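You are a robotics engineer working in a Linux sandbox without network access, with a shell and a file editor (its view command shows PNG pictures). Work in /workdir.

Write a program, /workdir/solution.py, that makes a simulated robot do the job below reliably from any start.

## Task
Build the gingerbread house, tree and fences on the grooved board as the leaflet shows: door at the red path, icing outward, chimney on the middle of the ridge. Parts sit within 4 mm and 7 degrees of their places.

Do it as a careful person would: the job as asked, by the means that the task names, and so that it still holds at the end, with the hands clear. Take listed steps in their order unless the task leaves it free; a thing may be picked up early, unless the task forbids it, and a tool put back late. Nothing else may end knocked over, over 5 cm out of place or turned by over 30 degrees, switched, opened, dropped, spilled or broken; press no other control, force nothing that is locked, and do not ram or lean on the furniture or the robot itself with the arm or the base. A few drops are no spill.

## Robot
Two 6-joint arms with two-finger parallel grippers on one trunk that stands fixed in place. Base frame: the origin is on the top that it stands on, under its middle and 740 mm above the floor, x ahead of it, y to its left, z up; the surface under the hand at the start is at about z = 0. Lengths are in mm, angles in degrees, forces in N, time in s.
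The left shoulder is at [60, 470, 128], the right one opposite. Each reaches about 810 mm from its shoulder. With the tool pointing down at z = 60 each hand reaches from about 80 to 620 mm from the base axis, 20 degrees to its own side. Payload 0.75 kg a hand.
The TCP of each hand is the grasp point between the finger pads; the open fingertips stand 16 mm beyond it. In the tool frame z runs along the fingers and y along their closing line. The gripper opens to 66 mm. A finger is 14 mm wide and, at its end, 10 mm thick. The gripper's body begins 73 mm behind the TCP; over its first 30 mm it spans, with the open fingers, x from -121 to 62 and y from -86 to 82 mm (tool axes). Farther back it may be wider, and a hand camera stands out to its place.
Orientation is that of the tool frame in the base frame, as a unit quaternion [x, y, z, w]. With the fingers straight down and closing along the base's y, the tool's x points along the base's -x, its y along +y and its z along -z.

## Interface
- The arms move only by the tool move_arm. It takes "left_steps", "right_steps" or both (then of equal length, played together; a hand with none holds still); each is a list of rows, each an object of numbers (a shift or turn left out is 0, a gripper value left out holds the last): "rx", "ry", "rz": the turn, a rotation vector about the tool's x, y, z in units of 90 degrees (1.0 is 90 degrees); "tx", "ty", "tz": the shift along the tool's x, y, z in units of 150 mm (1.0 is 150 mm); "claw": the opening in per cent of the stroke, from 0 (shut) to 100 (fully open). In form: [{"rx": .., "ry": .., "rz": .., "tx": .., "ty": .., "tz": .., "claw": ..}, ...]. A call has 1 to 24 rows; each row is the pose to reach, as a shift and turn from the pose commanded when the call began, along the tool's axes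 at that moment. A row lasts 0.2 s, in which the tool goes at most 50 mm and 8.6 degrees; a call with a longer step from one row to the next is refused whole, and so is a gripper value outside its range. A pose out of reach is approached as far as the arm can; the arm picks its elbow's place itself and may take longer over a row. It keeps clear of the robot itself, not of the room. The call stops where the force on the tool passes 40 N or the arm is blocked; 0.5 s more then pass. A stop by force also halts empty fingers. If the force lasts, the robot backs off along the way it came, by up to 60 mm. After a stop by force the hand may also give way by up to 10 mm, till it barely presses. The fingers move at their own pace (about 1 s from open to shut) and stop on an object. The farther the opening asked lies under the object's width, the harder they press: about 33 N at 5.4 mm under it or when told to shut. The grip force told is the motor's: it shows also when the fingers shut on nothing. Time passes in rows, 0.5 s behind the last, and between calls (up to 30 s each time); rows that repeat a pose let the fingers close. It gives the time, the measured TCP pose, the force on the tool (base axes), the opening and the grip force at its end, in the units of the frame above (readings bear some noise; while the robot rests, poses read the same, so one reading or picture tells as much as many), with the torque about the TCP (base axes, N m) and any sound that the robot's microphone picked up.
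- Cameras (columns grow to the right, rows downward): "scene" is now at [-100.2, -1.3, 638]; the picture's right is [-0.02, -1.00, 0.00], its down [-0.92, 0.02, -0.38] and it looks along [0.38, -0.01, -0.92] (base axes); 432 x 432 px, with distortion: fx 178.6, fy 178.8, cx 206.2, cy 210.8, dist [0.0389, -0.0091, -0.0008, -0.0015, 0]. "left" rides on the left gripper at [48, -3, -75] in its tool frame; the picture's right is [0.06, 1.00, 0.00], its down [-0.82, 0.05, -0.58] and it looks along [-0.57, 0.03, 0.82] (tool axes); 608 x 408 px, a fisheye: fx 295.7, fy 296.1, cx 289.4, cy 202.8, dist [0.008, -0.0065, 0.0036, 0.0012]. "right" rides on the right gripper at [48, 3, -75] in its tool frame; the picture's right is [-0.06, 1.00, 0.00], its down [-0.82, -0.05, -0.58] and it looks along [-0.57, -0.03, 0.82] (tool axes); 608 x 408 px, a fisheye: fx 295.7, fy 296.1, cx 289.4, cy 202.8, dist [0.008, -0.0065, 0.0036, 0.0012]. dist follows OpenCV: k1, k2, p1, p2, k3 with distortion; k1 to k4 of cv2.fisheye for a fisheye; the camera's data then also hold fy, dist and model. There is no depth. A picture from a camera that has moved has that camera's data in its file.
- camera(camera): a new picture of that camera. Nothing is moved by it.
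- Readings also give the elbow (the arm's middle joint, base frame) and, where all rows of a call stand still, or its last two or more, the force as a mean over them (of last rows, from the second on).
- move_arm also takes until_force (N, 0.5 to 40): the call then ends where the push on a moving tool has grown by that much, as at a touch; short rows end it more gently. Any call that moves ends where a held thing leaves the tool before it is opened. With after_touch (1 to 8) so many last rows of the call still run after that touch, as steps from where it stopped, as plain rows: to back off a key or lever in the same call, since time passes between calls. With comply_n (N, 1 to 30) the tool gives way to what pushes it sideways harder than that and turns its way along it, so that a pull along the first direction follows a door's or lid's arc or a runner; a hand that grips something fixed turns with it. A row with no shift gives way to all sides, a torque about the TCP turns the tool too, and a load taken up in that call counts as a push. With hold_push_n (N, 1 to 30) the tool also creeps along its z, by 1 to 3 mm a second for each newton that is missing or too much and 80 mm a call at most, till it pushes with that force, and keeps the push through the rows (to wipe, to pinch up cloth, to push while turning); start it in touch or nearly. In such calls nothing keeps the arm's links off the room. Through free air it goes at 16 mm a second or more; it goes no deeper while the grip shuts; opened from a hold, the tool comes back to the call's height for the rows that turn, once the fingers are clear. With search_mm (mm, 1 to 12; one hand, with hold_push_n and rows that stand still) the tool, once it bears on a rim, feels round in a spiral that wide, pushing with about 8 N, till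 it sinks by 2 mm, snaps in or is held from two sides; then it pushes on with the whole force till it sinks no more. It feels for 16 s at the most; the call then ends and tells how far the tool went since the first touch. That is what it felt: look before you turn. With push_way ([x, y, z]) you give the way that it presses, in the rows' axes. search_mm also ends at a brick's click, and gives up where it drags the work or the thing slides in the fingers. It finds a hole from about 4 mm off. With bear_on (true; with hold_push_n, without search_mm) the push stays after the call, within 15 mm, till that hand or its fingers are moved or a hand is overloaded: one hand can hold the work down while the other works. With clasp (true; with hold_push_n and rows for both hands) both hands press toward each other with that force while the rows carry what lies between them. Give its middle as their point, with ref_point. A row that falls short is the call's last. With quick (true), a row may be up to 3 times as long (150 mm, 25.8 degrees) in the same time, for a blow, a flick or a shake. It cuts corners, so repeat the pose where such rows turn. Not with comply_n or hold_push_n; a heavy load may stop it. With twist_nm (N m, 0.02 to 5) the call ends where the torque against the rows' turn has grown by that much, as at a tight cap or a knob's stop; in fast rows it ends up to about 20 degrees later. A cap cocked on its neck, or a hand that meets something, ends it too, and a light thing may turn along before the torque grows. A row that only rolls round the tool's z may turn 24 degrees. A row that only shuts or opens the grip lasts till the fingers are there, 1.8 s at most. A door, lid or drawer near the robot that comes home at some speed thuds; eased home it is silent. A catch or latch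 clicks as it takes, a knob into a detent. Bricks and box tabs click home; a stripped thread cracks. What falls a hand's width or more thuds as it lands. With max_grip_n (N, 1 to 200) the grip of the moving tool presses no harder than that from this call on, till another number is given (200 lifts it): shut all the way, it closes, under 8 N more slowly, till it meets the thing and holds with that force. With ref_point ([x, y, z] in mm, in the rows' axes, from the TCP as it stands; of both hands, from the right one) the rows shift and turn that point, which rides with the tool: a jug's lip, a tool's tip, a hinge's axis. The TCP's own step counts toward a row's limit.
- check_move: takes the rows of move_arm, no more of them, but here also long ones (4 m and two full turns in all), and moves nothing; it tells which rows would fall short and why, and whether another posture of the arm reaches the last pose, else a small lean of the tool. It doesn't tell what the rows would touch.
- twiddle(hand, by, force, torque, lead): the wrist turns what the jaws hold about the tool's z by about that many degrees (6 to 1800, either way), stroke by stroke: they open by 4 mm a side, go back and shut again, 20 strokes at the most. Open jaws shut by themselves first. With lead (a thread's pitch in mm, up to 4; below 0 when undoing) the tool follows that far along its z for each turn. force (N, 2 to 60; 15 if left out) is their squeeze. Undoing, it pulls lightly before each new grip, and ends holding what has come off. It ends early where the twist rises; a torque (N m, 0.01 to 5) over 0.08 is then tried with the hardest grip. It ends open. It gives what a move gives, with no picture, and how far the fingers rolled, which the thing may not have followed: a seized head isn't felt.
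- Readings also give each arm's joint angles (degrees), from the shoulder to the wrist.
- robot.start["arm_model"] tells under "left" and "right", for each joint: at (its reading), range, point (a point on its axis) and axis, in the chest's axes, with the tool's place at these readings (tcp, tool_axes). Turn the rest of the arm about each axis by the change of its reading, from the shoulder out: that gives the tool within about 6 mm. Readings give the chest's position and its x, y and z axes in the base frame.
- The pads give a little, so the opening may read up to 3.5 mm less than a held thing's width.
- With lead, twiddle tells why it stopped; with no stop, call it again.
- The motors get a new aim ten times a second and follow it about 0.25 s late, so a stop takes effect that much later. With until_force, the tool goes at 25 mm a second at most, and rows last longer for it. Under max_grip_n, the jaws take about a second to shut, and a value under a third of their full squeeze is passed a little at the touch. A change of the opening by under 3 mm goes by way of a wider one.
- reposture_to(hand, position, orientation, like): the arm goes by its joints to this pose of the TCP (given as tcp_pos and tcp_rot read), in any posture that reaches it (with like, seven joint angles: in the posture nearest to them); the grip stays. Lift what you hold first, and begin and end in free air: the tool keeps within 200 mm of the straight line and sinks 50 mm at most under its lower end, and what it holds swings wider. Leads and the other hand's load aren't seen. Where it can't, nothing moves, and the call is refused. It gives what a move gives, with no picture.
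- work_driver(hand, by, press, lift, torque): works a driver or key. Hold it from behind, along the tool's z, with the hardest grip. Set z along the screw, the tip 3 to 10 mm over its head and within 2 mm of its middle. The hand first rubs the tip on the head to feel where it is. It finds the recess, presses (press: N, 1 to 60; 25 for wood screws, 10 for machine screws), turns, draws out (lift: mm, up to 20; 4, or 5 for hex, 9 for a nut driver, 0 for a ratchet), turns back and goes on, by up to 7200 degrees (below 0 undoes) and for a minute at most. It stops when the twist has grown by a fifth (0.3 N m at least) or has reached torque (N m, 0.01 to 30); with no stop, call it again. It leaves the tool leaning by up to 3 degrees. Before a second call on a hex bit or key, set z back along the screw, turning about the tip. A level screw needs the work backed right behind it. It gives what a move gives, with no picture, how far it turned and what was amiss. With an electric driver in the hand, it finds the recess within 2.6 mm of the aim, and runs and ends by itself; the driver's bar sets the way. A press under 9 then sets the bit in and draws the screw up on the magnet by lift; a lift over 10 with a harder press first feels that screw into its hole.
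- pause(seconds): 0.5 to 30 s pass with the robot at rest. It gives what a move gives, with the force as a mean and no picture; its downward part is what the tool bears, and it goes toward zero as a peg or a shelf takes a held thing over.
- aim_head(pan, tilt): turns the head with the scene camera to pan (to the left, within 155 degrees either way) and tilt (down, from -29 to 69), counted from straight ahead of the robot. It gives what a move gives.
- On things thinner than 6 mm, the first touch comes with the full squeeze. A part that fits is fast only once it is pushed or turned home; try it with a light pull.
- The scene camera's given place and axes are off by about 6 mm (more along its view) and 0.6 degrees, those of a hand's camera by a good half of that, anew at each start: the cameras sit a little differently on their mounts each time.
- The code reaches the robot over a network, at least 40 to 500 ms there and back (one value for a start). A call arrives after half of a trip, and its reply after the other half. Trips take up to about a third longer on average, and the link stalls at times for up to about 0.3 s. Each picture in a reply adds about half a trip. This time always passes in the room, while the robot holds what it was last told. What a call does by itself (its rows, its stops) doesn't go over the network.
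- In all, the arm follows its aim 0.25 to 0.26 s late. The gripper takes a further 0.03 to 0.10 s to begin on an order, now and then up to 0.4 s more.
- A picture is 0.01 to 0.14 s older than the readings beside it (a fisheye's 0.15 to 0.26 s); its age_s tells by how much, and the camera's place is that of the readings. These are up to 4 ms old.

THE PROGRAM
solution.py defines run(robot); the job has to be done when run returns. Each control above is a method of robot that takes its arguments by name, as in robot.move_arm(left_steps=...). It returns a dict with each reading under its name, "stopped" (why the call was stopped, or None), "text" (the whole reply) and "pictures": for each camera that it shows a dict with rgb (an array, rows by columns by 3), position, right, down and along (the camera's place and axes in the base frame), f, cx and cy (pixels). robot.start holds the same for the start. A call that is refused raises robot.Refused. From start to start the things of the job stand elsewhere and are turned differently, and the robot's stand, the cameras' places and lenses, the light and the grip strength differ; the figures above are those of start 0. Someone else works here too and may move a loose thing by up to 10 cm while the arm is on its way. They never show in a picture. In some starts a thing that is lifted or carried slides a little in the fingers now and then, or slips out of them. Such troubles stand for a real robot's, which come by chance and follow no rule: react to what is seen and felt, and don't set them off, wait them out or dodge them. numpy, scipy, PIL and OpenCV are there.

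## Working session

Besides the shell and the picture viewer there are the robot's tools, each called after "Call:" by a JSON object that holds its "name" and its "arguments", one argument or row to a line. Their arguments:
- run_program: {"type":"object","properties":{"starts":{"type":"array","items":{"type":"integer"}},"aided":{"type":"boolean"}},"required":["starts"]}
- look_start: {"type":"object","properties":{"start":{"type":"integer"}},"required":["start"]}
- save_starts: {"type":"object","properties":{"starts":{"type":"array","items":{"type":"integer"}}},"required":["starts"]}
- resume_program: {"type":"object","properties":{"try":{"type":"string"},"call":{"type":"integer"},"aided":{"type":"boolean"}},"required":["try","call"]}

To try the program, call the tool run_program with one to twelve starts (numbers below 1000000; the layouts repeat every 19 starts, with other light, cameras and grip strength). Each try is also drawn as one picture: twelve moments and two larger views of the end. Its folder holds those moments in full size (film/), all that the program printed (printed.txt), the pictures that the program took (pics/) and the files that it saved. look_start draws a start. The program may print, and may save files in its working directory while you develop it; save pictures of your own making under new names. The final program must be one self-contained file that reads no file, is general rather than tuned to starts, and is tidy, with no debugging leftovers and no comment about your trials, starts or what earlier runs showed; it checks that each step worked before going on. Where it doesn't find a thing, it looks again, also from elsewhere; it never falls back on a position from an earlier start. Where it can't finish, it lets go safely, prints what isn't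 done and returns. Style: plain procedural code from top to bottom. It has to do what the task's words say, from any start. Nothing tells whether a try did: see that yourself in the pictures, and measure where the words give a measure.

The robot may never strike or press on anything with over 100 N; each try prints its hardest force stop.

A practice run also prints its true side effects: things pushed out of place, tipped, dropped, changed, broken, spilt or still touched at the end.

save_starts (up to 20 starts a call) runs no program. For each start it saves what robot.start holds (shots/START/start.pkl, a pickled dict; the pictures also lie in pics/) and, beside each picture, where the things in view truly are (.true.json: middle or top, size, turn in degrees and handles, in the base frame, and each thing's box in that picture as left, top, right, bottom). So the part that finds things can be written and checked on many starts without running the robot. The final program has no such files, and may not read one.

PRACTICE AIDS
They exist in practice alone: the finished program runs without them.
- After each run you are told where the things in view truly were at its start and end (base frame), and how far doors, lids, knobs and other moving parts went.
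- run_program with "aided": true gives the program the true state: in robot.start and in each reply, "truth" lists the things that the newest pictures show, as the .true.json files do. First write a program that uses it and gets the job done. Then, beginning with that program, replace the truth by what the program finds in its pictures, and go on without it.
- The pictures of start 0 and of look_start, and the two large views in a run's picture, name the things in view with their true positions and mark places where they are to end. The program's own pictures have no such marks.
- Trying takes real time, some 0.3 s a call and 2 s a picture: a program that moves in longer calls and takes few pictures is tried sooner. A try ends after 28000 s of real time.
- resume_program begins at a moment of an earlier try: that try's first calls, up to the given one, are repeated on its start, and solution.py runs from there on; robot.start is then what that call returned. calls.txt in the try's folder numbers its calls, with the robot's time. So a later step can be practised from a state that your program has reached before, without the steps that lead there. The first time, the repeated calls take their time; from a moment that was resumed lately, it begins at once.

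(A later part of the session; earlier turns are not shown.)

View /workdir/runs/024_start113/film.png

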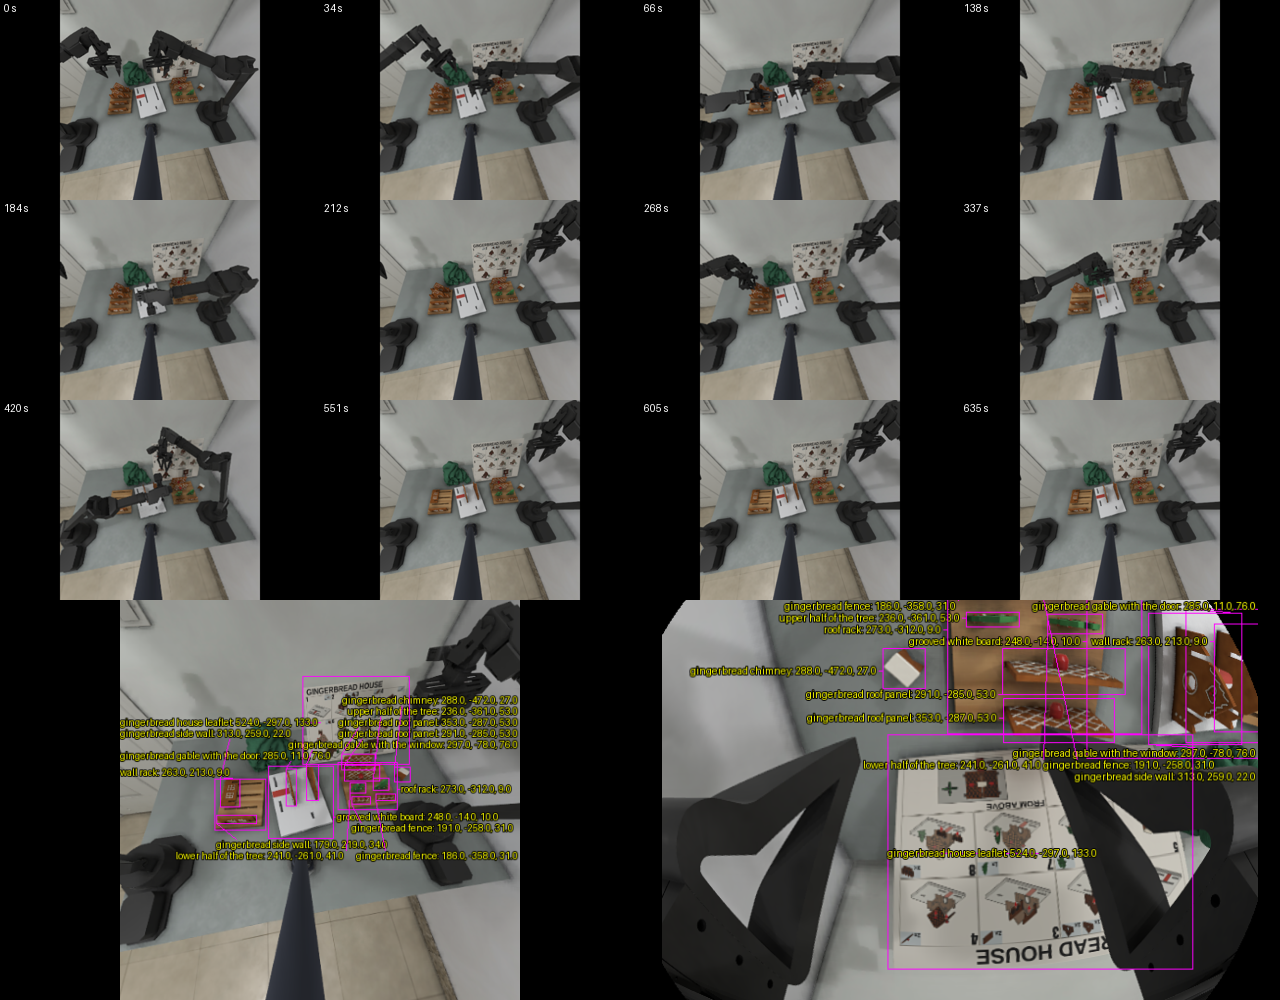

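```bash
cd /workdir; cat src/a_math.py src/b_models.py
```

```text
"""Builds the gingerbread house, the tree and the fences on the grooved board.

Every thing is a small prism model whose pose is fitted to the edges in the hand cameras' pictures. The board
also serves to calibrate the soft arms. One hand carries a part while the other watches it go in.
Lengths are in mm, angles in degrees; poses are 4 x 4 matrices.
"""
import collections
import contextlib
import functools
import itertools

import cv2
import numpy as np
from scipy.ndimage import map_coordinates
from scipy.optimize import least_squares
from scipy.sparse.csgraph import dijkstra
from scipy.spatial.transform import Rotation


class Trouble(Exception):
    """A step did not work."""


class Unseen(Trouble):
    """A thing was not seen where it was sought."""


# ---------------------------------------------------------------- poses and cameras


def pose(p=(0, 0, 0), R=np.eye(3)):
    T = np.eye(4)
    T[:3, :3], T[:3, 3] = R, p
    return T


def twist(v):
    """The pose of a shift v[:3] and a rotation vector v[3:]."""
    return pose(v[:3], cv2.Rodrigues(np.radians(np.array(v[3:], float)))[0])


def untwist(T):
    return np.r_[T[:3, 3], Rotation.from_matrix(T[:3, :3]).as_rotvec(degrees=True)]


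def shift(x=0.0, y=0.0, z=0.0):
    return pose((x, y, z))


def turn(x=0.0, y=0.0, z=0.0):
    return twist((0, 0, 0, x, y, z))


def inv(T):
    return pose(-T[:3, :3].T @ T[:3, 3], T[:3, :3].T)


def apply(T, points):
    return np.asarray(points, float) @ T[:3, :3].T + T[:3, 3]


def unit(v):
    return v / (np.linalg.norm(v, axis=-1, keepdims=True) + 1e-12)


def length(v):
    return np.linalg.norm(v, axis=-1)


def cross(a, b):
    return a[..., [1, 2, 0]] * b[..., [2, 0, 1]] - a[..., [2, 0, 1]] * b[..., [1, 2, 0]]


def gap(A, B):
    """Distance and angle between two poses."""
    v = untwist(inv(A) @ B)
    return np.linalg.norm(v[:3]), np.linalg.norm(v[3:])


def heading(T):
    return np.degrees(np.arctan2(T[1, 0], T[0, 0]))


def frame(p, columns):
    u, _, v = np.linalg.svd(np.array(columns, float).T)
    return pose(p, u @ v)


def camera_pose(pic):
    return frame(pic["position"], (pic["right"], pic["down"], pic["along"]))


def project(pic, X):
    """Pixels of points given in the camera's frame."""
    k = pic["dist"]
    if pic["model"] == "fisheye":
        r = np.hypot(X[..., 0], X[..., 1]) + 1e-9
        t = np.minimum(np.arctan2(r, X[..., 2]), 1.5)
        s = t * (1 + t ** 2 * (k[0] + t ** 2 * (k[1] + t ** 2 * (k[2] + t ** 2 * k[3])))) / r
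        x, y = X[..., 0] * s, X[..., 1] * s
    else:
        x0, y0 = (np.clip(X[..., i] / np.maximum(X[..., 2], 1), -1.6, 1.6) for i in (0, 1))
        r2 = x0 ** 2 + y0 ** 2
        s = 1 + r2 * (k[0] + r2 * (k[1] + r2 * k[4]))
        x = x0 * s + 2 * k[2] * x0 * y0 + k[3] * (r2 + 2 * x0 ** 2)
        y = y0 * s + 2 * k[3] * x0 * y0 + k[2] * (r2 + 2 * y0 ** 2)
    return np.stack([pic["f"] * x + pic["cx"], pic["fy"] * y + pic["cy"]], -1)


def pixel_rays(pic, uv):
    """Unit rays through pixels, in the camera's frame."""
    x, y, k = (uv[..., 0] - pic["cx"]) / pic["f"], (uv[..., 1] - pic["cy"]) / pic["fy"], pic["dist"]
    terms = k if pic["model"] == "fisheye" else (k[0], k[1], k[4], 0)
    t = d = np.hypot(x, y) + 1e-9
    for _ in range(4):
        t = d / (1 + t ** 2 * (terms[0] + t ** 2 * (terms[1] + t ** 2 * (terms[2] + t ** 2 * terms[3]))))
    t = t if pic["model"] == "fisheye" else np.arctan(t)
    return np.stack([np.sin(t) * x / d, np.sin(t) * y / d, np.cos(t)], -1)
# ---------------------------------------------------------------- models
# A plate's frame has its origin in the middle of the lower edge, z up and the icing toward -y.

KINDS = ("ginger", "green", "wood", "cloth", "icing", "red", "white", "groove", "chamfer", "iced", "plain")
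THICK = 7.0
UPRIGHT = turn(x=90)
GROOVES = ((-40, -20, 72.7), (-40, 70, 72.7), (-100, -76, 25.7), (20, -76, 25.7), (92, 35, 12.7))
GROOVE_HALF, CHAMFER = 3.85, 2.0
SLOPE = 51.3
HALF_OUTLINES = {
    "gable": [(70.5, 0), (72, 1.5), (72, 68.7), (69, 70.7), (60.4, 63.5), (46.1, 81.3), (46.1, 41.7), (37.9, 41.7),
              (37.9, 83.5), (35.9, 85.3), (35.9, 94.1), (0, 138.9)],
    "wall": [(38.9, 0), (40.9, 2), (40.9, 28), (49.1, 28), (49.1, 2), (51.1, 0), (62.5, 0), (62.5, 55.8)],
    "roof": [(62, 0), (62, 92.8)],
    "fence": [(23.5, 0), (25, 1.5), (25, 14), (34, 14), (34, 42), (27, 48.8), (20, 42), (20, 35.8), (16, 35.8),
              (16, 42), (9, 48.8), (2, 42), (2, 35.8)],
    "lower": [(10.5, 0), (12, 1.5), (12, 22), (32, 22), (17, 46), (26, 46), (12, 70.2), (6.1, 70.2), (4.1, 68.2),
              (4.1, 45)],
    "upper": [(4.1, 30.7), (4.1, 2), (6.1, 0), (12, 0), (12, 8), (32, 8), (17, 32), (26, 32), (12, 56.2), (18, 56.2),
              (0, 86)],
    "chimney": [(0, 22), (17.4, 0), (18, 0), (18, 48.7)],
}
DOOR = [(-13.5, 15.3), (13.5, 15.3)] + [(13.5 * np.cos(a), 43.5 + 13.5 * np.sin(a)) for a in np.linspace(0, np.pi, 9)]
PAGE = shift(y=-97) @ turn(x=63.2)  # the leaflet's printed side, and the middles of the dark pictures on it
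PICTURES = np.array([(-60, 235), (38, 235), (138, 233), (-152, 120), (-58, 143), (38, 143), (132, 140), (-107, 62), (83, 60)])
KNOB_AT, KNOB_RADIUS, KNOB_HEIGHT = 46.5, 9.0, 18.0


def mirrored(half):
    return list(half) + [(-x, z) for x, z in half[::-1] if x]


def rectangle(x0, x1, y0, y1):
    return [(x0, y0), (x1, y0), (x1, y1), (x0, y1)]


def circle(radius, y=0.0):
    return [(radius * np.cos(a), y + radius * np.sin(a)) for a in np.arange(12) * np.pi / 6]


def prism(outline, z0, z1, colour, at=np.eye(4), hole=None, tracked=True):
    """An anticlockwise outline in the x-y plane of the frame `at`, drawn out from z0 to z1."""
    loops = [np.array(outline, float)] + ([np.array(hole, float)[::-1]] if hole else [])
    a, b = np.vstack(loops), np.vstack([np.roll(loop, -1, 0) for loop in loops])
    return dict(loops=loops, a=a, b=b, low=np.r_[a.min(0), z0], high=np.r_[a.max(0), z1], at=at, colour=colour,
                tracked=tracked)


def edge_samples(a, b, face, side, kind, spacing):
    """Rows of point, direction, the normals of the two faces that meet there, and the kind of edge."""
    a, b = np.array(a, float), np.array(b, float)
    span, way = length(b - a) - 2, unit(b - a)
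    count = max(1, int(span / spacing)) * (span > 1.5)
    return [np.r_[a + way * (1 + (i + 0.5) * span / count), way, face, side, KINDS.index(kind)] for i in range(count)]


def prism_edges(pr, spacing):
    rows, z0, z1 = [], pr["low"][2], pr["high"][2]
    for loop in pr["loops"]:
        ways = unit(np.roll(loop, -1, 0) - loop)
        normals = np.c_[ways[:, 1], -ways[:, 0], np.zeros(len(loop))]
        for i, (a, b) in enumerate(zip(loop, np.roll(loop, -1, 0))):
            rows += edge_samples((*a, z1), (*b, z1), (0, 0, 1), normals[i], pr["colour"], spacing)
            rows += edge_samples((*a, z0), (*b, z0), (0, 0, -1), normals[i], pr["colour"], spacing)
            if np.cross(normals[i - 1], normals[i])[2] > 0:
                rows += edge_samples((*a, z0), (*a, z1), normals[i - 1], normals[i], pr["colour"], spacing)
    rows = np.array(rows)
    rows[:, :3] = apply(pr["at"], rows[:, :3])
    for i in (3, 6, 9):
        rows[:, i:i + 3] = rows[:, i:i + 3] @ pr["at"][:3, :3].T
    return rows


def inside_outline(pr, xy):
    a, b, x, y = pr["a"], pr["b"], xy[:, :1], xy[:, 1:2]
    spans = (a[:, 1] > y) != (b[:, 1] > y)
    cut = a[:, 0] + (y - a[:, 1]) * (b[:, 0] - a[:, 0]) / (b[:, 1] - a[:, 1] + 1e-12)
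    return (spans & (x < cut)).sum(1) % 2 == 1


def surface_points(pr, spacing):
    rim = np.vstack([np.linspace(a, b, int(length(b - a) / spacing) + 1, endpoint=False)
                     for a, b in zip(pr["a"], pr["b"])])
    x, y, z = (np.linspace(a, b, int((b - a) / spacing / 2) + 2) for a, b in zip(pr["low"], pr["high"]))
    face = np.array(list(itertools.product(x, y)))
    layers = [(rim, level) for level in z] + [(face[inside_outline(pr, face)], level) for level in z[[0, -1]]]
    return apply(pr["at"], np.vstack([np.c_[xy, np.full(len(xy), level)] for xy, level in layers]))


def model(prisms, spacing=2.5, marks=(), paint=(), trim=()):
    """A thing's prisms, the samples of its edges that are sought in pictures, and points on its surface.

    Paint only gives a colour, and trim only hides what lies behind it.
    """
    edges = [prism_edges(pr, spacing) for pr in prisms if pr["tracked"]] + ([np.array(marks)] if marks else [])
    points = np.vstack([surface_points(pr, 1.6 * spacing) for pr in prisms])
    return dict(prisms=[*prisms, *trim], paint=list(paint), edges=np.vstack(edges), points=points,
                box=np.array([points.min(0), points.max(0)]))


def plate(name, colour="ginger", hole=None, extra=(), trim=()):
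    slab = prism(mirrored(HALF_OUTLINES[name]), -THICK / 2, THICK / 2, colour, UPRIGHT, hole)
    return model([slab, *extra], trim=trim)


def board_model():
    marks, up = [], np.array([0, 0, 1.0])

    def ring(corners, z, kind):
        for a, b in zip(corners, corners[1:] + corners[:1]):
            out = unit(np.array([b[1] - a[1], a[0] - b[0], 0.0]))
            sloped = unit(up - out)
            face, side = {"red": (up, out), "chamfer": (up, sloped), "groove": (sloped, -out)}[kind]
            marks.extend(edge_samples((*a, z), (*b, z), face, side, kind, 4))

    path = rectangle(-55, -25, -99, -27)
    ring(path, 0.2, "red")
    for x, y, half in GROOVES:
        ring(rectangle(x - half, x + half, y - GROOVE_HALF, y + GROOVE_HALF), -CHAMFER, "groove")
        w, h = half + CHAMFER, GROOVE_HALF + CHAMFER
        ring(rectangle(x - w, x + w, y - h, y + h), 0, "chamfer")
    return model([prism(rectangle(-140, 140, -100, 100), -20, 0, "white")], 4, marks, [prism(path, 0, 0.2, "red")])


def make_models():
    knob = prism(circle(KNOB_RADIUS, KNOB_AT), THICK / 2, THICK / 2 + KNOB_HEIGHT, "red", UPRIGHT, tracked=False)
    stack = prism(mirrored(HALF_OUTLINES["chimney"]), -10.8, 10.8, "ginger", UPRIGHT)
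    lattice = prism(rectangle(-57, 57, 5, 87), THICK / 2, THICK / 2 + 2.3, "iced", UPRIGHT)
    cap = prism(rectangle(-19, 19, -11.8, 11.8), 49.2, 52.6, "icing")
    return {
        "board": board_model(),
        "wall rack": model([prism(rectangle(-85, 85, -105, 105), -18, 0, "wood")], 4),
        "roof rack": model([prism(rectangle(-100, 100, -105, 105), -18, 0, "wood")], 4),
        "door gable": plate("gable", hole=DOOR), "window gable": plate("gable", hole=circle(11.5, 50)),
        "wall": plate("wall"), "roof": plate("roof", extra=[knob], trim=[lattice]), "fence": plate("fence"),
        "lower tree": plate("lower", "green"), "upper tree": plate("upper", "green"),
        "chimney": model([stack, cap], 2),
        "leaflet": model([prism([(-97, 0), (97, 0), (37, 265)], -210, 210, "plain", turn(z=90) @ UPRIGHT)], 7,
                         paint=[prism(circle(42), 0, 4, "iced", PAGE @ shift(*spot)) for spot in PICTURES]),
        "heap": model([prism(circle(100), 0, 60, "cloth"), prism(circle(60), 60, 135, "cloth")], 9),
    }


MODELS = make_models()


def cast(pr, T, eye, rays):
    """How far each ray from `eye` goes to a prism of a thing at T (inf where it misses)."""
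    back = inv(T @ pr["at"])
    o, d = apply(back, eye), rays @ back[:3, :3].T + 1e-9
    t0, t1 = (pr["low"] - o) / d, (pr["high"] - o) / d
    near, far = np.minimum(t0, t1), np.maximum(t0, t1)
    result = np.full(len(rays), np.inf)
    m = np.flatnonzero(np.maximum(near.max(1), 0) < far.min(1))
    if len(m):
        d, enter, leave = d[m], near[m, 2], far[m, 2]
        on_cap = inside_outline(pr, o[:2] + d[:, :2] * enter[:, None]) & (enter > 0)
        e, w = pr["b"] - pr["a"], pr["a"] - o[:2]
        det = d[:, :1] * e[:, 1] - d[:, 1:2] * e[:, 0] + 1e-12
        t = (w[:, 0] * e[:, 1] - w[:, 1] * e[:, 0]) / det
        s = (w[:, 0] * d[:, 1:2] - w[:, 1] * d[:, :1]) / det
        t[(s < 0) | (s > 1) | (t < np.maximum(enter, 0)[:, None]) | (t > leave[:, None])] = np.inf
        result[m] = np.where(on_cap, enter, t.min(1))
    return result


def first_hits(things, eye, rays, painted=False):
    """Depth and colour index of what each ray meets first, among (model, pose) pairs."""
    depth, colour = np.full(len(rays), np.inf), np.full(len(rays), -1)
    for shape, T in things:
        for pr in shape["prisms"] + shape["paint"] * painted:
            t = cast(pr, T, eye, rays)
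            colour[t < depth] = KINDS.index(pr["colour"])
            depth = np.minimum(depth, t)
    return depth, colour


# A finger's half width and thickness along the tool's z, and the boxes of the hand's body, in the tool's frame.
FINGER_Z = np.array([-73, -62, -50, -40, -30, -20, -10, 0, 8, 16.0])
FINGER_WIDE = np.array([20, 27, 28, 24, 20.3, 16.5, 13.8, 11, 8.8, 6.5])
FINGER_THICK = np.array([27, 27, 27, 26, 23.5, 20, 16, 12, 10, 8.0])
BODY = np.array([((-22, -86, -103), (22, 86, -73)), ((-36, -38, -215), (34, 38, -78)),
                 ((-121, -23, -147), (-36, 23, -87)), ((34, -12, -90), (62, 12, -61))], float)


def corners(box):
    return np.array(list(itertools.product(*np.transpose(box))))


def finger_boxes(opening):
    """Both fingers as stacks of eight-cornered slices, in the tool's frame."""
    return [np.array([(sx * FINGER_WIDE[k], side * (opening / 2 + out * FINGER_THICK[k]), FINGER_Z[k])
                      for k in (i, i + 1) for sx in (-1, 1) for out in (0, 1)])
            for side in (-1, 1) for i in range(len(FINGER_Z) - 1)]


def box_distance(box, P):
    return length(np.maximum(np.maximum(box[0] - P, P - box[1]), 0))


def hand_distance(P, opening):
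    """How far points, given in the tool's frame, lie from the fingers and the body of the hand."""
    x, y, z = abs(P[:, 0]), abs(P[:, 1]) - opening / 2, P[:, 2]
    outside = np.c_[0.95 * (x - np.interp(z, FINGER_Z, FINGER_WIDE)),
                    np.maximum(-y, 0.95 * (y - np.interp(z, FINGER_Z, FINGER_THICK))),
                    np.maximum(z - FINGER_Z[-1], FINGER_Z[0] - z)]
    return np.min([length(np.maximum(outside, 0))] + [box_distance(box, P) for box in BODY], 0)
```

```bash
cd /workdir; cat src/f_planning.py src/g_kit.py
```

```text
# ---------------------------------------------------------------- planning: room, ways and viewpoints

ROOM = np.array([(-150, -610, 0), (660, 610, 900)], float)
LINK_RADIUS, ARM_GAP = 45.0, 9.0
BODY_POINTS = np.vstack([surface_points(prism(rectangle(a[0], b[0], a[1], b[1]), a[2], b[2], "white"), 9)
                         for a, b in BODY])
BODY_CORNERS = np.vstack([corners(box) for box in BODY])
# The camera's mast and the arms' feet, as balls.
FIXTURES = np.vstack([np.linspace((0, 0, 20, 55), (0, 0, 0, 55), 3), np.linspace((0, 0, 0, 32), (-225, 0, 660, 32), 90),
                      *(np.linspace((60, y, -10, 115), (60, y, 90, 70), 6) for y in (470, -470))])


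DICE = dict(source=np.random.default_rng(0), spread=0.0)


def whim(count):
    """Random extra costs, so that what is tried after a trouble differs from what has failed."""
    return DICE["spread"] * DICE["source"].random(count)


def held_by(hand):
    return [name for name, n in WORLD.items() if n["shape"] and hand in lineage(WORLD, name)]


@functools.cache
def hand_points(opening):
    return np.vstack([BODY_POINTS, *finger_boxes(opening)])


def arm_cloud(arm, q, opening):
    """An arm as balls: rows of x, y, z and radius."""
    T, pivots, _ = chain(arm, q + bend(arm, q))
    hand = apply(T, hand_points(round(opening)))
    links = np.vstack([np.linspace(pivots[a], pivots[b], 12) for a, b in ((1, 2), (2, 4))])
    return np.vstack([np.c_[hand, np.full(len(hand), 3.0)], np.c_[links, np.full(len(links), LINK_RADIUS)]])


def doubt(name):
    return WORLD[lineage(WORLD, name)[-1]].get("doubt", 0)


def thing_cloud(without=()):
    """The things as balls; what is known only roughly is made larger."""
    return np.vstack([FIXTURES] + [np.insert(apply(placed_at(WORLD, name), n["shape"]["points"]), 3, doubt(name), 1)
                                   for name, n in WORLD.items() if n["shape"] and name not in without])


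def surroundings(arm):
    other = ARMS[arm["other"]]
    balls = arm_cloud(other, other["q"], other["opening"]) + (0, 0, 0, ARM_GAP)
    return np.vstack([thing_cloud(held_by(arm["hand"])), balls])


def hand_room(T, opening, cloud):
    """The gap between a hand at T and the balls of the cloud, the table and the room's bounds."""
    near = cloud[length(cloud[:, :3] - apply(T, (-20, 0, -90))) < 200 + cloud[:, 3]]
    tips = corners(((-6.5, -opening / 2 - 8, 16), (6.5, opening / 2 + 8, 16)))
    outer = apply(T, np.vstack([BODY_CORNERS, tips]))
    return min((hand_distance(apply(inv(T), near[:, :3]), opening) - near[:, 3]).min(initial=65),
               (outer - ROOM[0]).min(), (ROOM[1] - outer).min())


def link_room(pivots, cloud):
    upper = pivots[2] - pivots[1]
    crook = pivots[2] - UPPER_ARM[0] * unit(cross(cross(upper, pivots[4] - pivots[2]), upper))
    gaps = [pivots[4, 2] - LINK_RADIUS, (np.array([crook, pivots[2]]) - ROOM[0]).min() - 25,
            (ROOM[1] - np.array([crook, pivots[2]])).min() - 25]
    for a, b in ((0.35 * pivots[1] + 0.65 * pivots[2], pivots[2]), (pivots[2], pivots[4])):
        along = ((cloud[:, :3] - a) @ (b - a) / length(b - a) ** 2).clip(0, 1)
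        gaps.append((length(cloud[:, :3] - a - along[:, None] * (b - a)) - cloud[:, 3]).min() - LINK_RADIUS)
    return min(gaps)


def arm_room(arm, q, opening, cloud):
    """The gap between the arm, with what it holds, and the cloud."""
    T, pivots, _ = chain(arm, q + bend(arm, q))
    gaps = [hand_room(T, opening, cloud), link_room(pivots, cloud)]
    for name in held_by(arm["hand"]):
        at, box = T @ inv(WORLD[arm["hand"]]["T"]) @ placed_at(WORLD, name), WORLD[name]["shape"]["box"]
        gaps += [(box_distance(box, apply(inv(at), cloud[:, :3])) - cloud[:, 3]).min(), apply(at, corners(box))[:, 2].min()]
    return min(gaps)


def sweep(arm, a, b):
    """About how far any part of the hand or its load goes between two postures."""
    poses = [chain(arm, q)[0] for q in np.linspace(a, b, 3)]
    return sum(np.dot(gap(A, B), (1, 2.2)) for A, B in zip(poses, poses[1:])) + abs(a - b).max()


def detours(arm, start, goal, at_random):
    """Postures that a way may lead through: back from its ends, over its line, toward the shoulder, and anywhere."""
    for end, back in itertools.product((start, goal), (50, 110)):
        yield joints_for(arm, true_tool(arm, end) @ shift(z=-back))
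    for share, rise, pull in itertools.product((0, 0.25, 0.5, 0.75, 1), (0, 30, 70, 120, 180), (0, 70, 160)):
        T = true_tool(arm, start + (goal - start) * share)
        if rise or pull:
            yield joints_for(arm, shift(*pull * unit((arm["shoulder"] - T[:3, 3]) * (1, 1, 0)) + (0, 0, rise)) @ T)
    for share in np.linspace(0, 1, 60 * at_random):
        yield start + (goal - start) * share + DICE["source"].normal(0, 15, 6)


def find_way(arm, goal, margin):
    """Postures that lead to the goal through free air, or None; near the ends the margin may be as small as there."""
    cloud, start, opening = surroundings(arm), arm["q"], arm["opening"]
    ends = [(q, min(arm_room(arm, q, opening, cloud), margin) - 2.5) for q in (start, goal)]

    def spare(q):
        need = min([margin] + [room + 0.15 * sweep(arm, q, end) for end, room in ends])
        return arm_room(arm, q, opening, cloud) - need

    def passable(a, b):
        done, total = 0, sweep(arm, a, b) + 1e-6
        while done < total:
            room = spare(a + (b - a) * done / total)
            if room < 0:
                return False
            done += max(7, 1.5 * room)
        return True

    if ends[1][1] < -ARM_GAP:
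        return None
    if passable(start, goal):
        return [goal]
    postures = [start, goal] + [q for q in detours(arm, start, goal, margin < 15) if leeway(q) > 0 and spare(q) > 0]
    costs = length((np.array(postures)[:, None] - postures) * (1, 1, 1, 0.7, 0.7, 0.3)) + 15
    costs[0, 1], checked = 0, set()
    for _ in range(400):
        before, way = dijkstra(costs, indices=0, return_predecessors=True)[1], [1]
        if before[1] < 0:
            break
        while way[0]:
            way.insert(0, before[way[0]])
        for a, b in zip(way, way[1:]):
            if (a, b) not in checked and not passable(postures[a], postures[b]):
                costs[a, b] = costs[b, a] = 0
                break
            checked.add((a, b))
        else:
            return [postures[i] for i in way[1:]]
    return None


def travel(arm, goal, opening=None):
    """Goes to a posture through free air, with the fingers at their narrower; the other arm makes way if it can."""
    other, margin = ARMS[arm["other"]], 22 if len(arm["sightings"]) > 1 else 50
    if opening and opening < arm["opening"] - 2:
        set_opening(arm, opening)
    way = find_way(arm, goal, margin) or find_way(arm, goal, margin / 2)
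    if not way and not held_by(other["hand"]):
        for q in find_way(other, rest_posture(other), 15) or []:
            glide(other, q)
        way = find_way(arm, goal, margin / 2)
    if not way:
        raise Trouble(f"there is no free way for the {arm['hand']} arm")
    for q in way:
        glide(arm, q)
    if opening and opening > arm["opening"] + 2:
        set_opening(arm, opening)


def go_to_rest(arm):
    if abs(arm["q"] - rest_posture(arm)).max() > 8:
        travel(arm, rest_posture(arm))


def arm_boxes(arm, q, opening):
    """The corners of boxes that enclose an arm, in the base frame."""
    T, pivots, _ = chain(arm, q + bend(arm, q))
    boxes = [apply(T, box) for box in finger_boxes(opening) + [corners(box) for box in BODY]]
    balls = np.vstack([np.linspace(pivots[a], pivots[b], 7) for a, b in ((1, 2), (2, 4))])
    return boxes + [ball + corners(((-36,) * 3, (36,) * 3)) for ball in balls]


# Camera poses around a point: turn, height, distance, roll, and how far the point lies off the picture's middle.
STANDS = np.array(list(itertools.product(range(0, 360, 15), (22, 34, 46, 60, 78, 100), (190, 235, 290, 360),
                                         (-80, -40, 0, 40, 80), (8, 22))), float)
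STAND_POSES = np.array([turn(z=a) @ turn(y=-b) @ shift(x=d) @ turn(y=-90) @ turn(z=-90 + r) @ turn(x=-off)
                        for a, b, d, r, off in STANDS])


def blank_view(arm, camera, opening, boxes):
    """What would be hidden in a picture from that place."""
    view = dict(pic=arm["lens"], range=lens_range(arm["lens"]))
    hide_boxes(view, finger_boxes(opening), inv(camera_mount(arm)), 7)
    hide_boxes(view, boxes, inv(camera), 5)
    return view


def viewpoints(arm, nodes, tracked, other, cloud, boxes, cost, count, margin=35):
    """Postures, best first, from which the arm's camera would see the tracked things, each with the error left.

    cost(postures, stands, cameras) ranks the places; of each direction the best free one is tried.
    """
    name = tracked[0]
    cameras = shift(*apply(placed_at(nodes, name), nodes[name]["shape"]["box"].mean(0))) @ STAND_POSES
    postures = solve(arm, cameras @ inv(camera_mount(arm))) - arm["errors"][:6]
    costs = np.where(leeway(postures) > 4, cost(postures, STANDS, cameras) + 4 * whim(len(STANDS)), np.inf)
    found, tries = [], {}
    for i in np.argsort(costs)[:np.isfinite(costs).sum()]:
        direction = tuple(STANDS[i, :2])
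        tries[direction] = tries.get(direction, 0) + 1
        if len(found) < count and tries[direction] < 7 and arm_room(arm, postures[i], STROKE, cloud) > margin:
            tries[direction] = 7
            scene = dict(nodes, eye=node(cameras[i], sigma=None if other == "eye" else HAND_SIGMA))
            error = foreseen_error(scene, blank_view(arm, cameras[i], STROKE, boxes), "eye", tracked, other)
            found.append((error, costs[i], postures[i]))
    return sorted(found, key=lambda item: item[0] + 0.08 * item[1])


# ---------------------------------------------------------------- planning: grasps and hand-overs
# A grasp is the tool's pose in the part's frame, the width that it closes on, and a cost.

PAD = np.array(list(itertools.product((-5, 0, 5), (0,), (14, 8, 2.5, -4))), float)
FLIPS = (np.eye(4), turn(z=180))
PLAY, LEAST_PLAY, DRAW_BACK = 19.0, 8.0, 38.0


def edge_grasps(shape):
    """Grasps over a plate's edge, leaning in the plate's plane."""
    slab, grasps, depths = shape["prisms"][0], [], np.arange(-110, 60, 2.0)
    middle = shape["points"][:, 2].mean()
    for tilt, across in itertools.product((0, 10, -10, 20, -20, 30, -30, 45, -45, 60, -60, 75, -75, 90, -90, 120, -120),
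                                          range(-70, 71, 10)):
        line = shift(z=middle) @ turn(y=tilt) @ DOWN @ shift(x=across)
        pads = apply(line, PAD + np.outer(depths, (0, 0, 1))[:, None]).reshape(-1, 3)
        cover = inside_outline(slab, pads[:, [0, 2]]).reshape(len(depths), -1).mean(1)
        first = np.argmax(cover > 0.7)
        for k in (first, first + 3, first + 7):
            if k < len(depths) and cover[k] > 0.7:
                T = line @ shift(z=depths[k])
                cost = 2 * (1 - cover[k]) + abs(apply(T, (0, 0, 8))[0]) / 40
                grasps += [dict(T=T @ flip, width=THICK, cost=cost) for flip in FLIPS]
    return grasps


def knob_grasps():
    """Grasps of a roof's knob with the fingertips; the hand's camera should face the icing."""
    knob = shift(0, -THICK / 2 - KNOB_HEIGHT / 2 - 3.5, KNOB_AT)
    return [dict(T=knob @ turn(y=roll) @ turn(x=lean) @ turn(z=90) @ DOWN @ FLIPS[flip] @ shift(z=-8),
                 width=2 * KNOB_RADIUS, cost=flip + ((lean - 30) / 25) ** 2 + (roll / 35) ** 2)
            for lean in (20, 25, 30, 35, 45, 60, 75, 90) for roll in (0, 15, -15, 30, -30, 45, -45) for flip in (0, 1)]


def block_grasps():
    """Grasps of the chimney, across its depth or its width."""
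    return [dict(T=shift(z=height) @ turn(z=side) @ turn(y=tilt) @ DOWN @ flip @ shift(z=-back), width=width,
                 cost=side / 300 + back / 15 + abs(height - 38) / 20)
            for side, width in ((0, 23.6), (90, 38.0)) for tilt in range(-100, 101, 10) for flip in FLIPS
            for height in (24, 32, 38) for back in (2, 7, 10, 12)]


@functools.cache
def make_grasps(name):
    shape = MODELS[name]
    grasps = block_grasps() if name == "chimney" else edge_grasps(shape)
    if name == "roof":
        grasps = knob_grasps() + [dict(grasp, cost=grasp["cost"] + 5) for grasp in grasps]
    return grasps


def grasp_room(T, opening, cloud, need=2.5):
    """The room round a hand at T and drawn back from there; a thinned cloud rules most places out."""
    room = hand_room(T, opening, cloud[::11])
    for back in (0, DRAW_BACK):
        room = min(room, hand_room(T @ shift(z=-back), opening, cloud)) if room > need else room
    return room


def station(name, grasps, T, lift, play):
    """A place where a part is taken or left, with what each grasp costs each arm there in reach."""
    tools, own = T @ np.array([grasp["T"] for grasp in grasps]), apply(T, WORLD[name]["shape"]["points"])
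    cloud = np.vstack([thing_cloud([name]), np.c_[own, np.zeros(len(own))]])
    reach, least = {}, np.array([grasp.get("least", 3) for grasp in grasps])
    for hand, arm in ARMS.items():
        spare = np.min([leeway(solve(arm, U) - arm["errors"][:6])
                        for U in (tools, tools @ shift(z=-DRAW_BACK), shift(z=lift) @ tools)], 0)
        reach[hand] = np.where(spare > least, 2 * np.exp(-spare.clip(0) / 5) + 1.5 * (1 + tools[:, 2, 2]), np.inf)
    return dict(tools=tools, openings=[grasp["width"] + play for grasp in grasps], cloud=cloud, reach=reach, least=least,
                near=cloud[length(cloud[:, :3] - T[:3, 3]) < 330])


def crowding(place, hand, i):
    """What a grasp costs at a station for lack of room."""
    need = 0.8 * place["least"][i]
    room = grasp_room(place["tools"][i], place["openings"][i], place["near"], need)
    if room < need or link_room(chain(ARMS[hand], solve(ARMS[hand], place["tools"][i]))[1], place["cloud"][::3]) < 10:
        return np.inf
    return 3 * np.exp(-room / 4)


def cheapest(hand, costs, places, most):
    """The (cost, number) of the best grasps that suit an arm at all these stations."""
    costs, found = costs + sum(place["reach"][hand] for place in places), []
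    for i in np.argsort(costs)[:np.isfinite(costs).sum()]:
        cost, limit = costs[i], found[-1][0] if len(found) == most else np.inf
        for place in places:
            cost += crowding(place, hand, i) if cost < limit else 0
        if cost < limit:
            found = sorted(found + [(cost, i)])[:most]
    return found


MEETINGS = np.array([shift(x, y, z) @ turn(z=yaw) @ turn(x=lean) @ turn(y=tilt)
                     for x, y, z in itertools.product((230, 310), (-90, 0, 90), (260, 330))
                     for yaw in range(0, 360, 30) for lean in (0, 40, -40) for tilt in range(-90, 91, 15)])


def hands_apart(given, taken):
    """The gap between two hands that hold the same part."""
    points = apply(inv(given["T"]) @ taken["T"], hand_points(round(taken["width"] + PLAY))[::3])
    return min(hand_distance(points, given["width"] + play).min() for play in (0, PLAY))


def meeting(name, giver, given, taker, taken):
    """A pose of the part in the air at which one hand can take it from the other, or None."""
    box = WORLD[name]["shape"]["box"]
    poses, cloud = MEETINGS @ shift(*-box.mean(0)), thing_cloud([name])[::3]
    postures = [solve(arm, poses @ grasp["T"] @ shift(z=-back)) - arm["errors"][:6]
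                for arm, grasp in ((giver, given), (taker, taken)) for back in (0, DRAW_BACK)]
    spare = np.min([leeway(q) for q in postures], 0)
    scores = np.where(spare > 5, spare.clip(None, 18) + 15 * poses[:, 2, 2] + 8 * whim(len(poses)), -np.inf)
    for i in np.argsort(-scores)[:min(40, np.isfinite(scores).sum())]:
        pivots = chain(taker, postures[2][i])[1]
        if (min(hand_room(poses[i] @ grasp["T"], STROKE, cloud) for grasp in (given, taken)) > 35
                and (box_distance(box, apply(inv(poses[i]), cloud[:, :3])) - cloud[:, 3]).min() > 35
                and link_room(chain(giver, postures[0][i])[1], cloud) > 30
                and link_room(pivots, np.vstack([cloud, arm_cloud(giver, postures[0][i], STROKE)])) > 30):
            return poses[i]
    return None


def plan_relay(name, grasps, givers, takers, least):
    """The best hand-over from one of the givers to one of the takers, each a (cost, hand, grasp's number, goal)."""
    knuckles = np.array([apply(grasp["T"], (0, 0, -35)) for grasp in grasps])
    pairs = [(0.3 * a[0] + b[0], length(knuckles[a[2]] - knuckles[b[2]]), a, b)
             for a in givers for b in takers if a[1] != b[1]]
    rated = [(cost + 2 + 6 * np.exp(-apart / 10), a, b)
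             for cost, _, a, b in sorted(pairs, key=lambda pair: pair[0] - min(pair[1], 110) / 15)[:1000]
             for apart in [hands_apart(grasps[a[2]], grasps[b[2]])] if apart > least]
    for cost, (_, giver, i, _), (_, taker, j, goal) in sorted(rated)[:15]:
        place = meeting(name, ARMS[giver], grasps[i], ARMS[taker], grasps[j])
        if place is not None:
            return [dict(cost=cost, hand=giver, grasp=grasps[i], taken=grasps[j], meeting=place)]
    return []


def plan_carry(name, grasps, goals, lift, holding=None):
    """The hand and grasp that bring a part on: to a goal, or else to a meeting where the other hand takes it.

    `holding` is the hand and the grasp that hold it already, if any.
    """
    grasps = grasps + ([holding[1]] if holding else [])
    costs, least = np.array([grasp["cost"] for grasp in grasps]) + whim(len(grasps)), 6 if holding else 11
    sources = [] if holding else [station(name, grasps, placed_at(WORLD, name), 30, PLAY)]
    firsts = {holding[0]: np.r_[np.full(len(grasps) - 1, np.inf), 0]} if holding else dict.fromkeys(HANDS, costs)
    targets = list(enumerate(station(name, grasps, goal, lift, LEAST_PLAY) for goal in goals))
    plans = [dict(cost=cost, hand=hand, grasp=grasps[i], goal=k) for hand, first in firsts.items()
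             for k, target in targets for cost, i in cheapest(hand, first, [target] + sources, 1)]
    if not holding and min([plan["cost"] for plan in plans], default=np.inf) > 6 or not plans:
        givers = [(cost, hand, i, None) for hand, first in firsts.items() for cost, i in cheapest(hand, first, sources, 400)]
        takers = [(cost, hand, j, k) for hand in HANDS for k, target in targets
                  for cost, j in cheapest(hand, costs, [target], 50)]
        sideways = [(costs[j], hand, j, None) for hand in HANDS for j, grasp in enumerate(grasps) if grasp["T"][2, 2] > -0.1]
        plans += plan_relay(name, grasps, givers, takers, least)
        plans = plans or takers and plan_relay(name, grasps, sorted(givers)[:20], sideways, least)
    if not plans:
        raise Trouble(f"no grasp brings the {name} to its place")
    return min(plans, key=lambda plan: plan["cost"])
# ---------------------------------------------------------------- the kit

# How far a pose may be off what is believed, along and about its own axes.
LOOSE_SIGMA = np.array([3, 3, 1.5, 0.4, 0.4, 1.5])
UNCALIBRATED_SIGMA = np.array([15, 15, 15, 5, 5, 7.5])
SEATED_SIGMA = np.array([0.8, 0.4, 0.4, 1.2, 0.3, 0.3])
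SETTLING_SIGMA = np.array([1.5, 1.5, 1.5, 2, 1.5, 1.5])
GRIP_SIGMA = np.array([3, 0.6, 3, 1, 4, 0.7])
KNOB_SIGMA = np.array([2, 1, 2, 3, 4, 3])
MEASURED_GRIP_SIGMA = np.array([0.8, 0.6, 0.8, 1, 0.9, 0.7])
HAND_SIGMA = np.array([2, 2, 2, 0.4, 0.4, 0.4])
# Where to start a fit anew if a part may have slid in the fingers, a thing been shoved or a hand strayed.
SLIDES = ((0, 0, 0, 0, 10, 0), (0, 0, 9, 0, 0, 0), (9, 0, 0, 0, 0, 0), (0, 0, 0, 0, 22, 0))
SHOVES = ((11, 0, 0, 0, 0, 0), (0, 11, 0, 0, 0, 0))
STRAYS = ((0, 4, 0, 0, 0, 0), (0, 8, 0, 0, 0, 0))
HOUSE = shift(-40, 25, -14)
ROOF = shift(0, -60.4, 63.5) @ turn(x=SLOPE - 90) @ shift(y=-THICK / 2)
GABLES, WALLS, ROOFS = ("door gable", "window gable"), ("first wall", "second wall"), ("first roof", "second roof")
# How a part goes in: the height over its place at which it is clear of all, the heights at which it has to hit
# slots, the parts that guide it, and how far toward its back it is aimed.
INTO_GROOVE = (34, (14,), (), 0)
INTO_GABLES = (96, (71, 41.5), GABLES, 0.6)
INTO_TREE = (78, (56.2,), ("lower tree",), 0)
LAID_ON = (36, (0,), GABLES, 0)
CAUGHT = 38  # lower than this over its place, a part is held by the slots of those that guide it
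# In the leaflet's order: the model, the rack and the place in it, the place on the board, and what comes on top.
Part = collections.namedtuple("Part", "model rack slot goal cover clear entries guides bias")
PARTS = {name: Part(*row) for name, *row in (
    ("door gable", "door gable", "wall rack", (0, 28, -12), HOUSE @ shift(y=-45), WALLS, *INTO_GROOVE),
    ("window gable", "window gable", "wall rack", (0, 84, -12), HOUSE @ turn(z=180) @ shift(y=-45), WALLS, *INTO_GROOVE),
    ("first wall", "wall", "wall rack", (0, -28, -12), HOUSE @ turn(z=-90) @ shift(0, -42, 14), ROOFS, *INTO_GABLES),
    ("second wall", "wall", "wall rack", (0, -84, -12), HOUSE @ turn(z=90) @ shift(0, -42, 14), ROOFS, *INTO_GABLES),
    ("first roof", "roof", "roof rack", (-28, 26, -12), HOUSE @ turn(z=-90) @ ROOF, ("chimney",), *LAID_ON),
    ("second roof", "roof", "roof rack", (-28, 88, -12), HOUSE @ turn(z=90) @ ROOF, ("chimney",), *LAID_ON),
    ("chimney", "chimney", None, None, HOUSE @ shift(z=129.4), (), *LAID_ON),
    ("lower tree", "lower tree", "roof rack", (-50, -34, -12), shift(92, 35, -14), ("upper tree",), *INTO_GROOVE),
    ("upper tree", "upper tree", "roof rack", (50, -34, -8), shift(92, 35) @ turn(z=90), (), *INTO_TREE),
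    ("first fence", "fence", "roof rack", (-50, -84, -12), shift(-100, -76, -14), (), *INTO_GROOVE),
    ("second fence", "fence", "roof rack", (50, -84, -12), shift(20, -76, -14), (), *INTO_GROOVE))}
RACKS = ("roof rack", "wall rack")
SAME_BOTH_WAYS = ("chimney", "upper tree")
# How the things that stand on the table may lie, and the colour by which they are sought.
LOOSE = {
    "board": ([shift(z=20)], "red"),
    "roof rack": ([shift(z=18)], "wood"),
    "wall rack": ([shift(z=18)], "wood"),
    "leaflet": ([np.eye(4)], "plain"),
    "heap": ([np.eye(4)], "cloth"),
    "chimney": ([np.eye(4), shift(z=10.8) @ turn(x=88.8), shift(z=18) @ turn(y=88.8)], "ginger"),
}


def goals_of(name):
    return [PARTS[name].goal @ flip for flip in FLIPS[:1 + (name in SAME_BOTH_WAYS)]]
```

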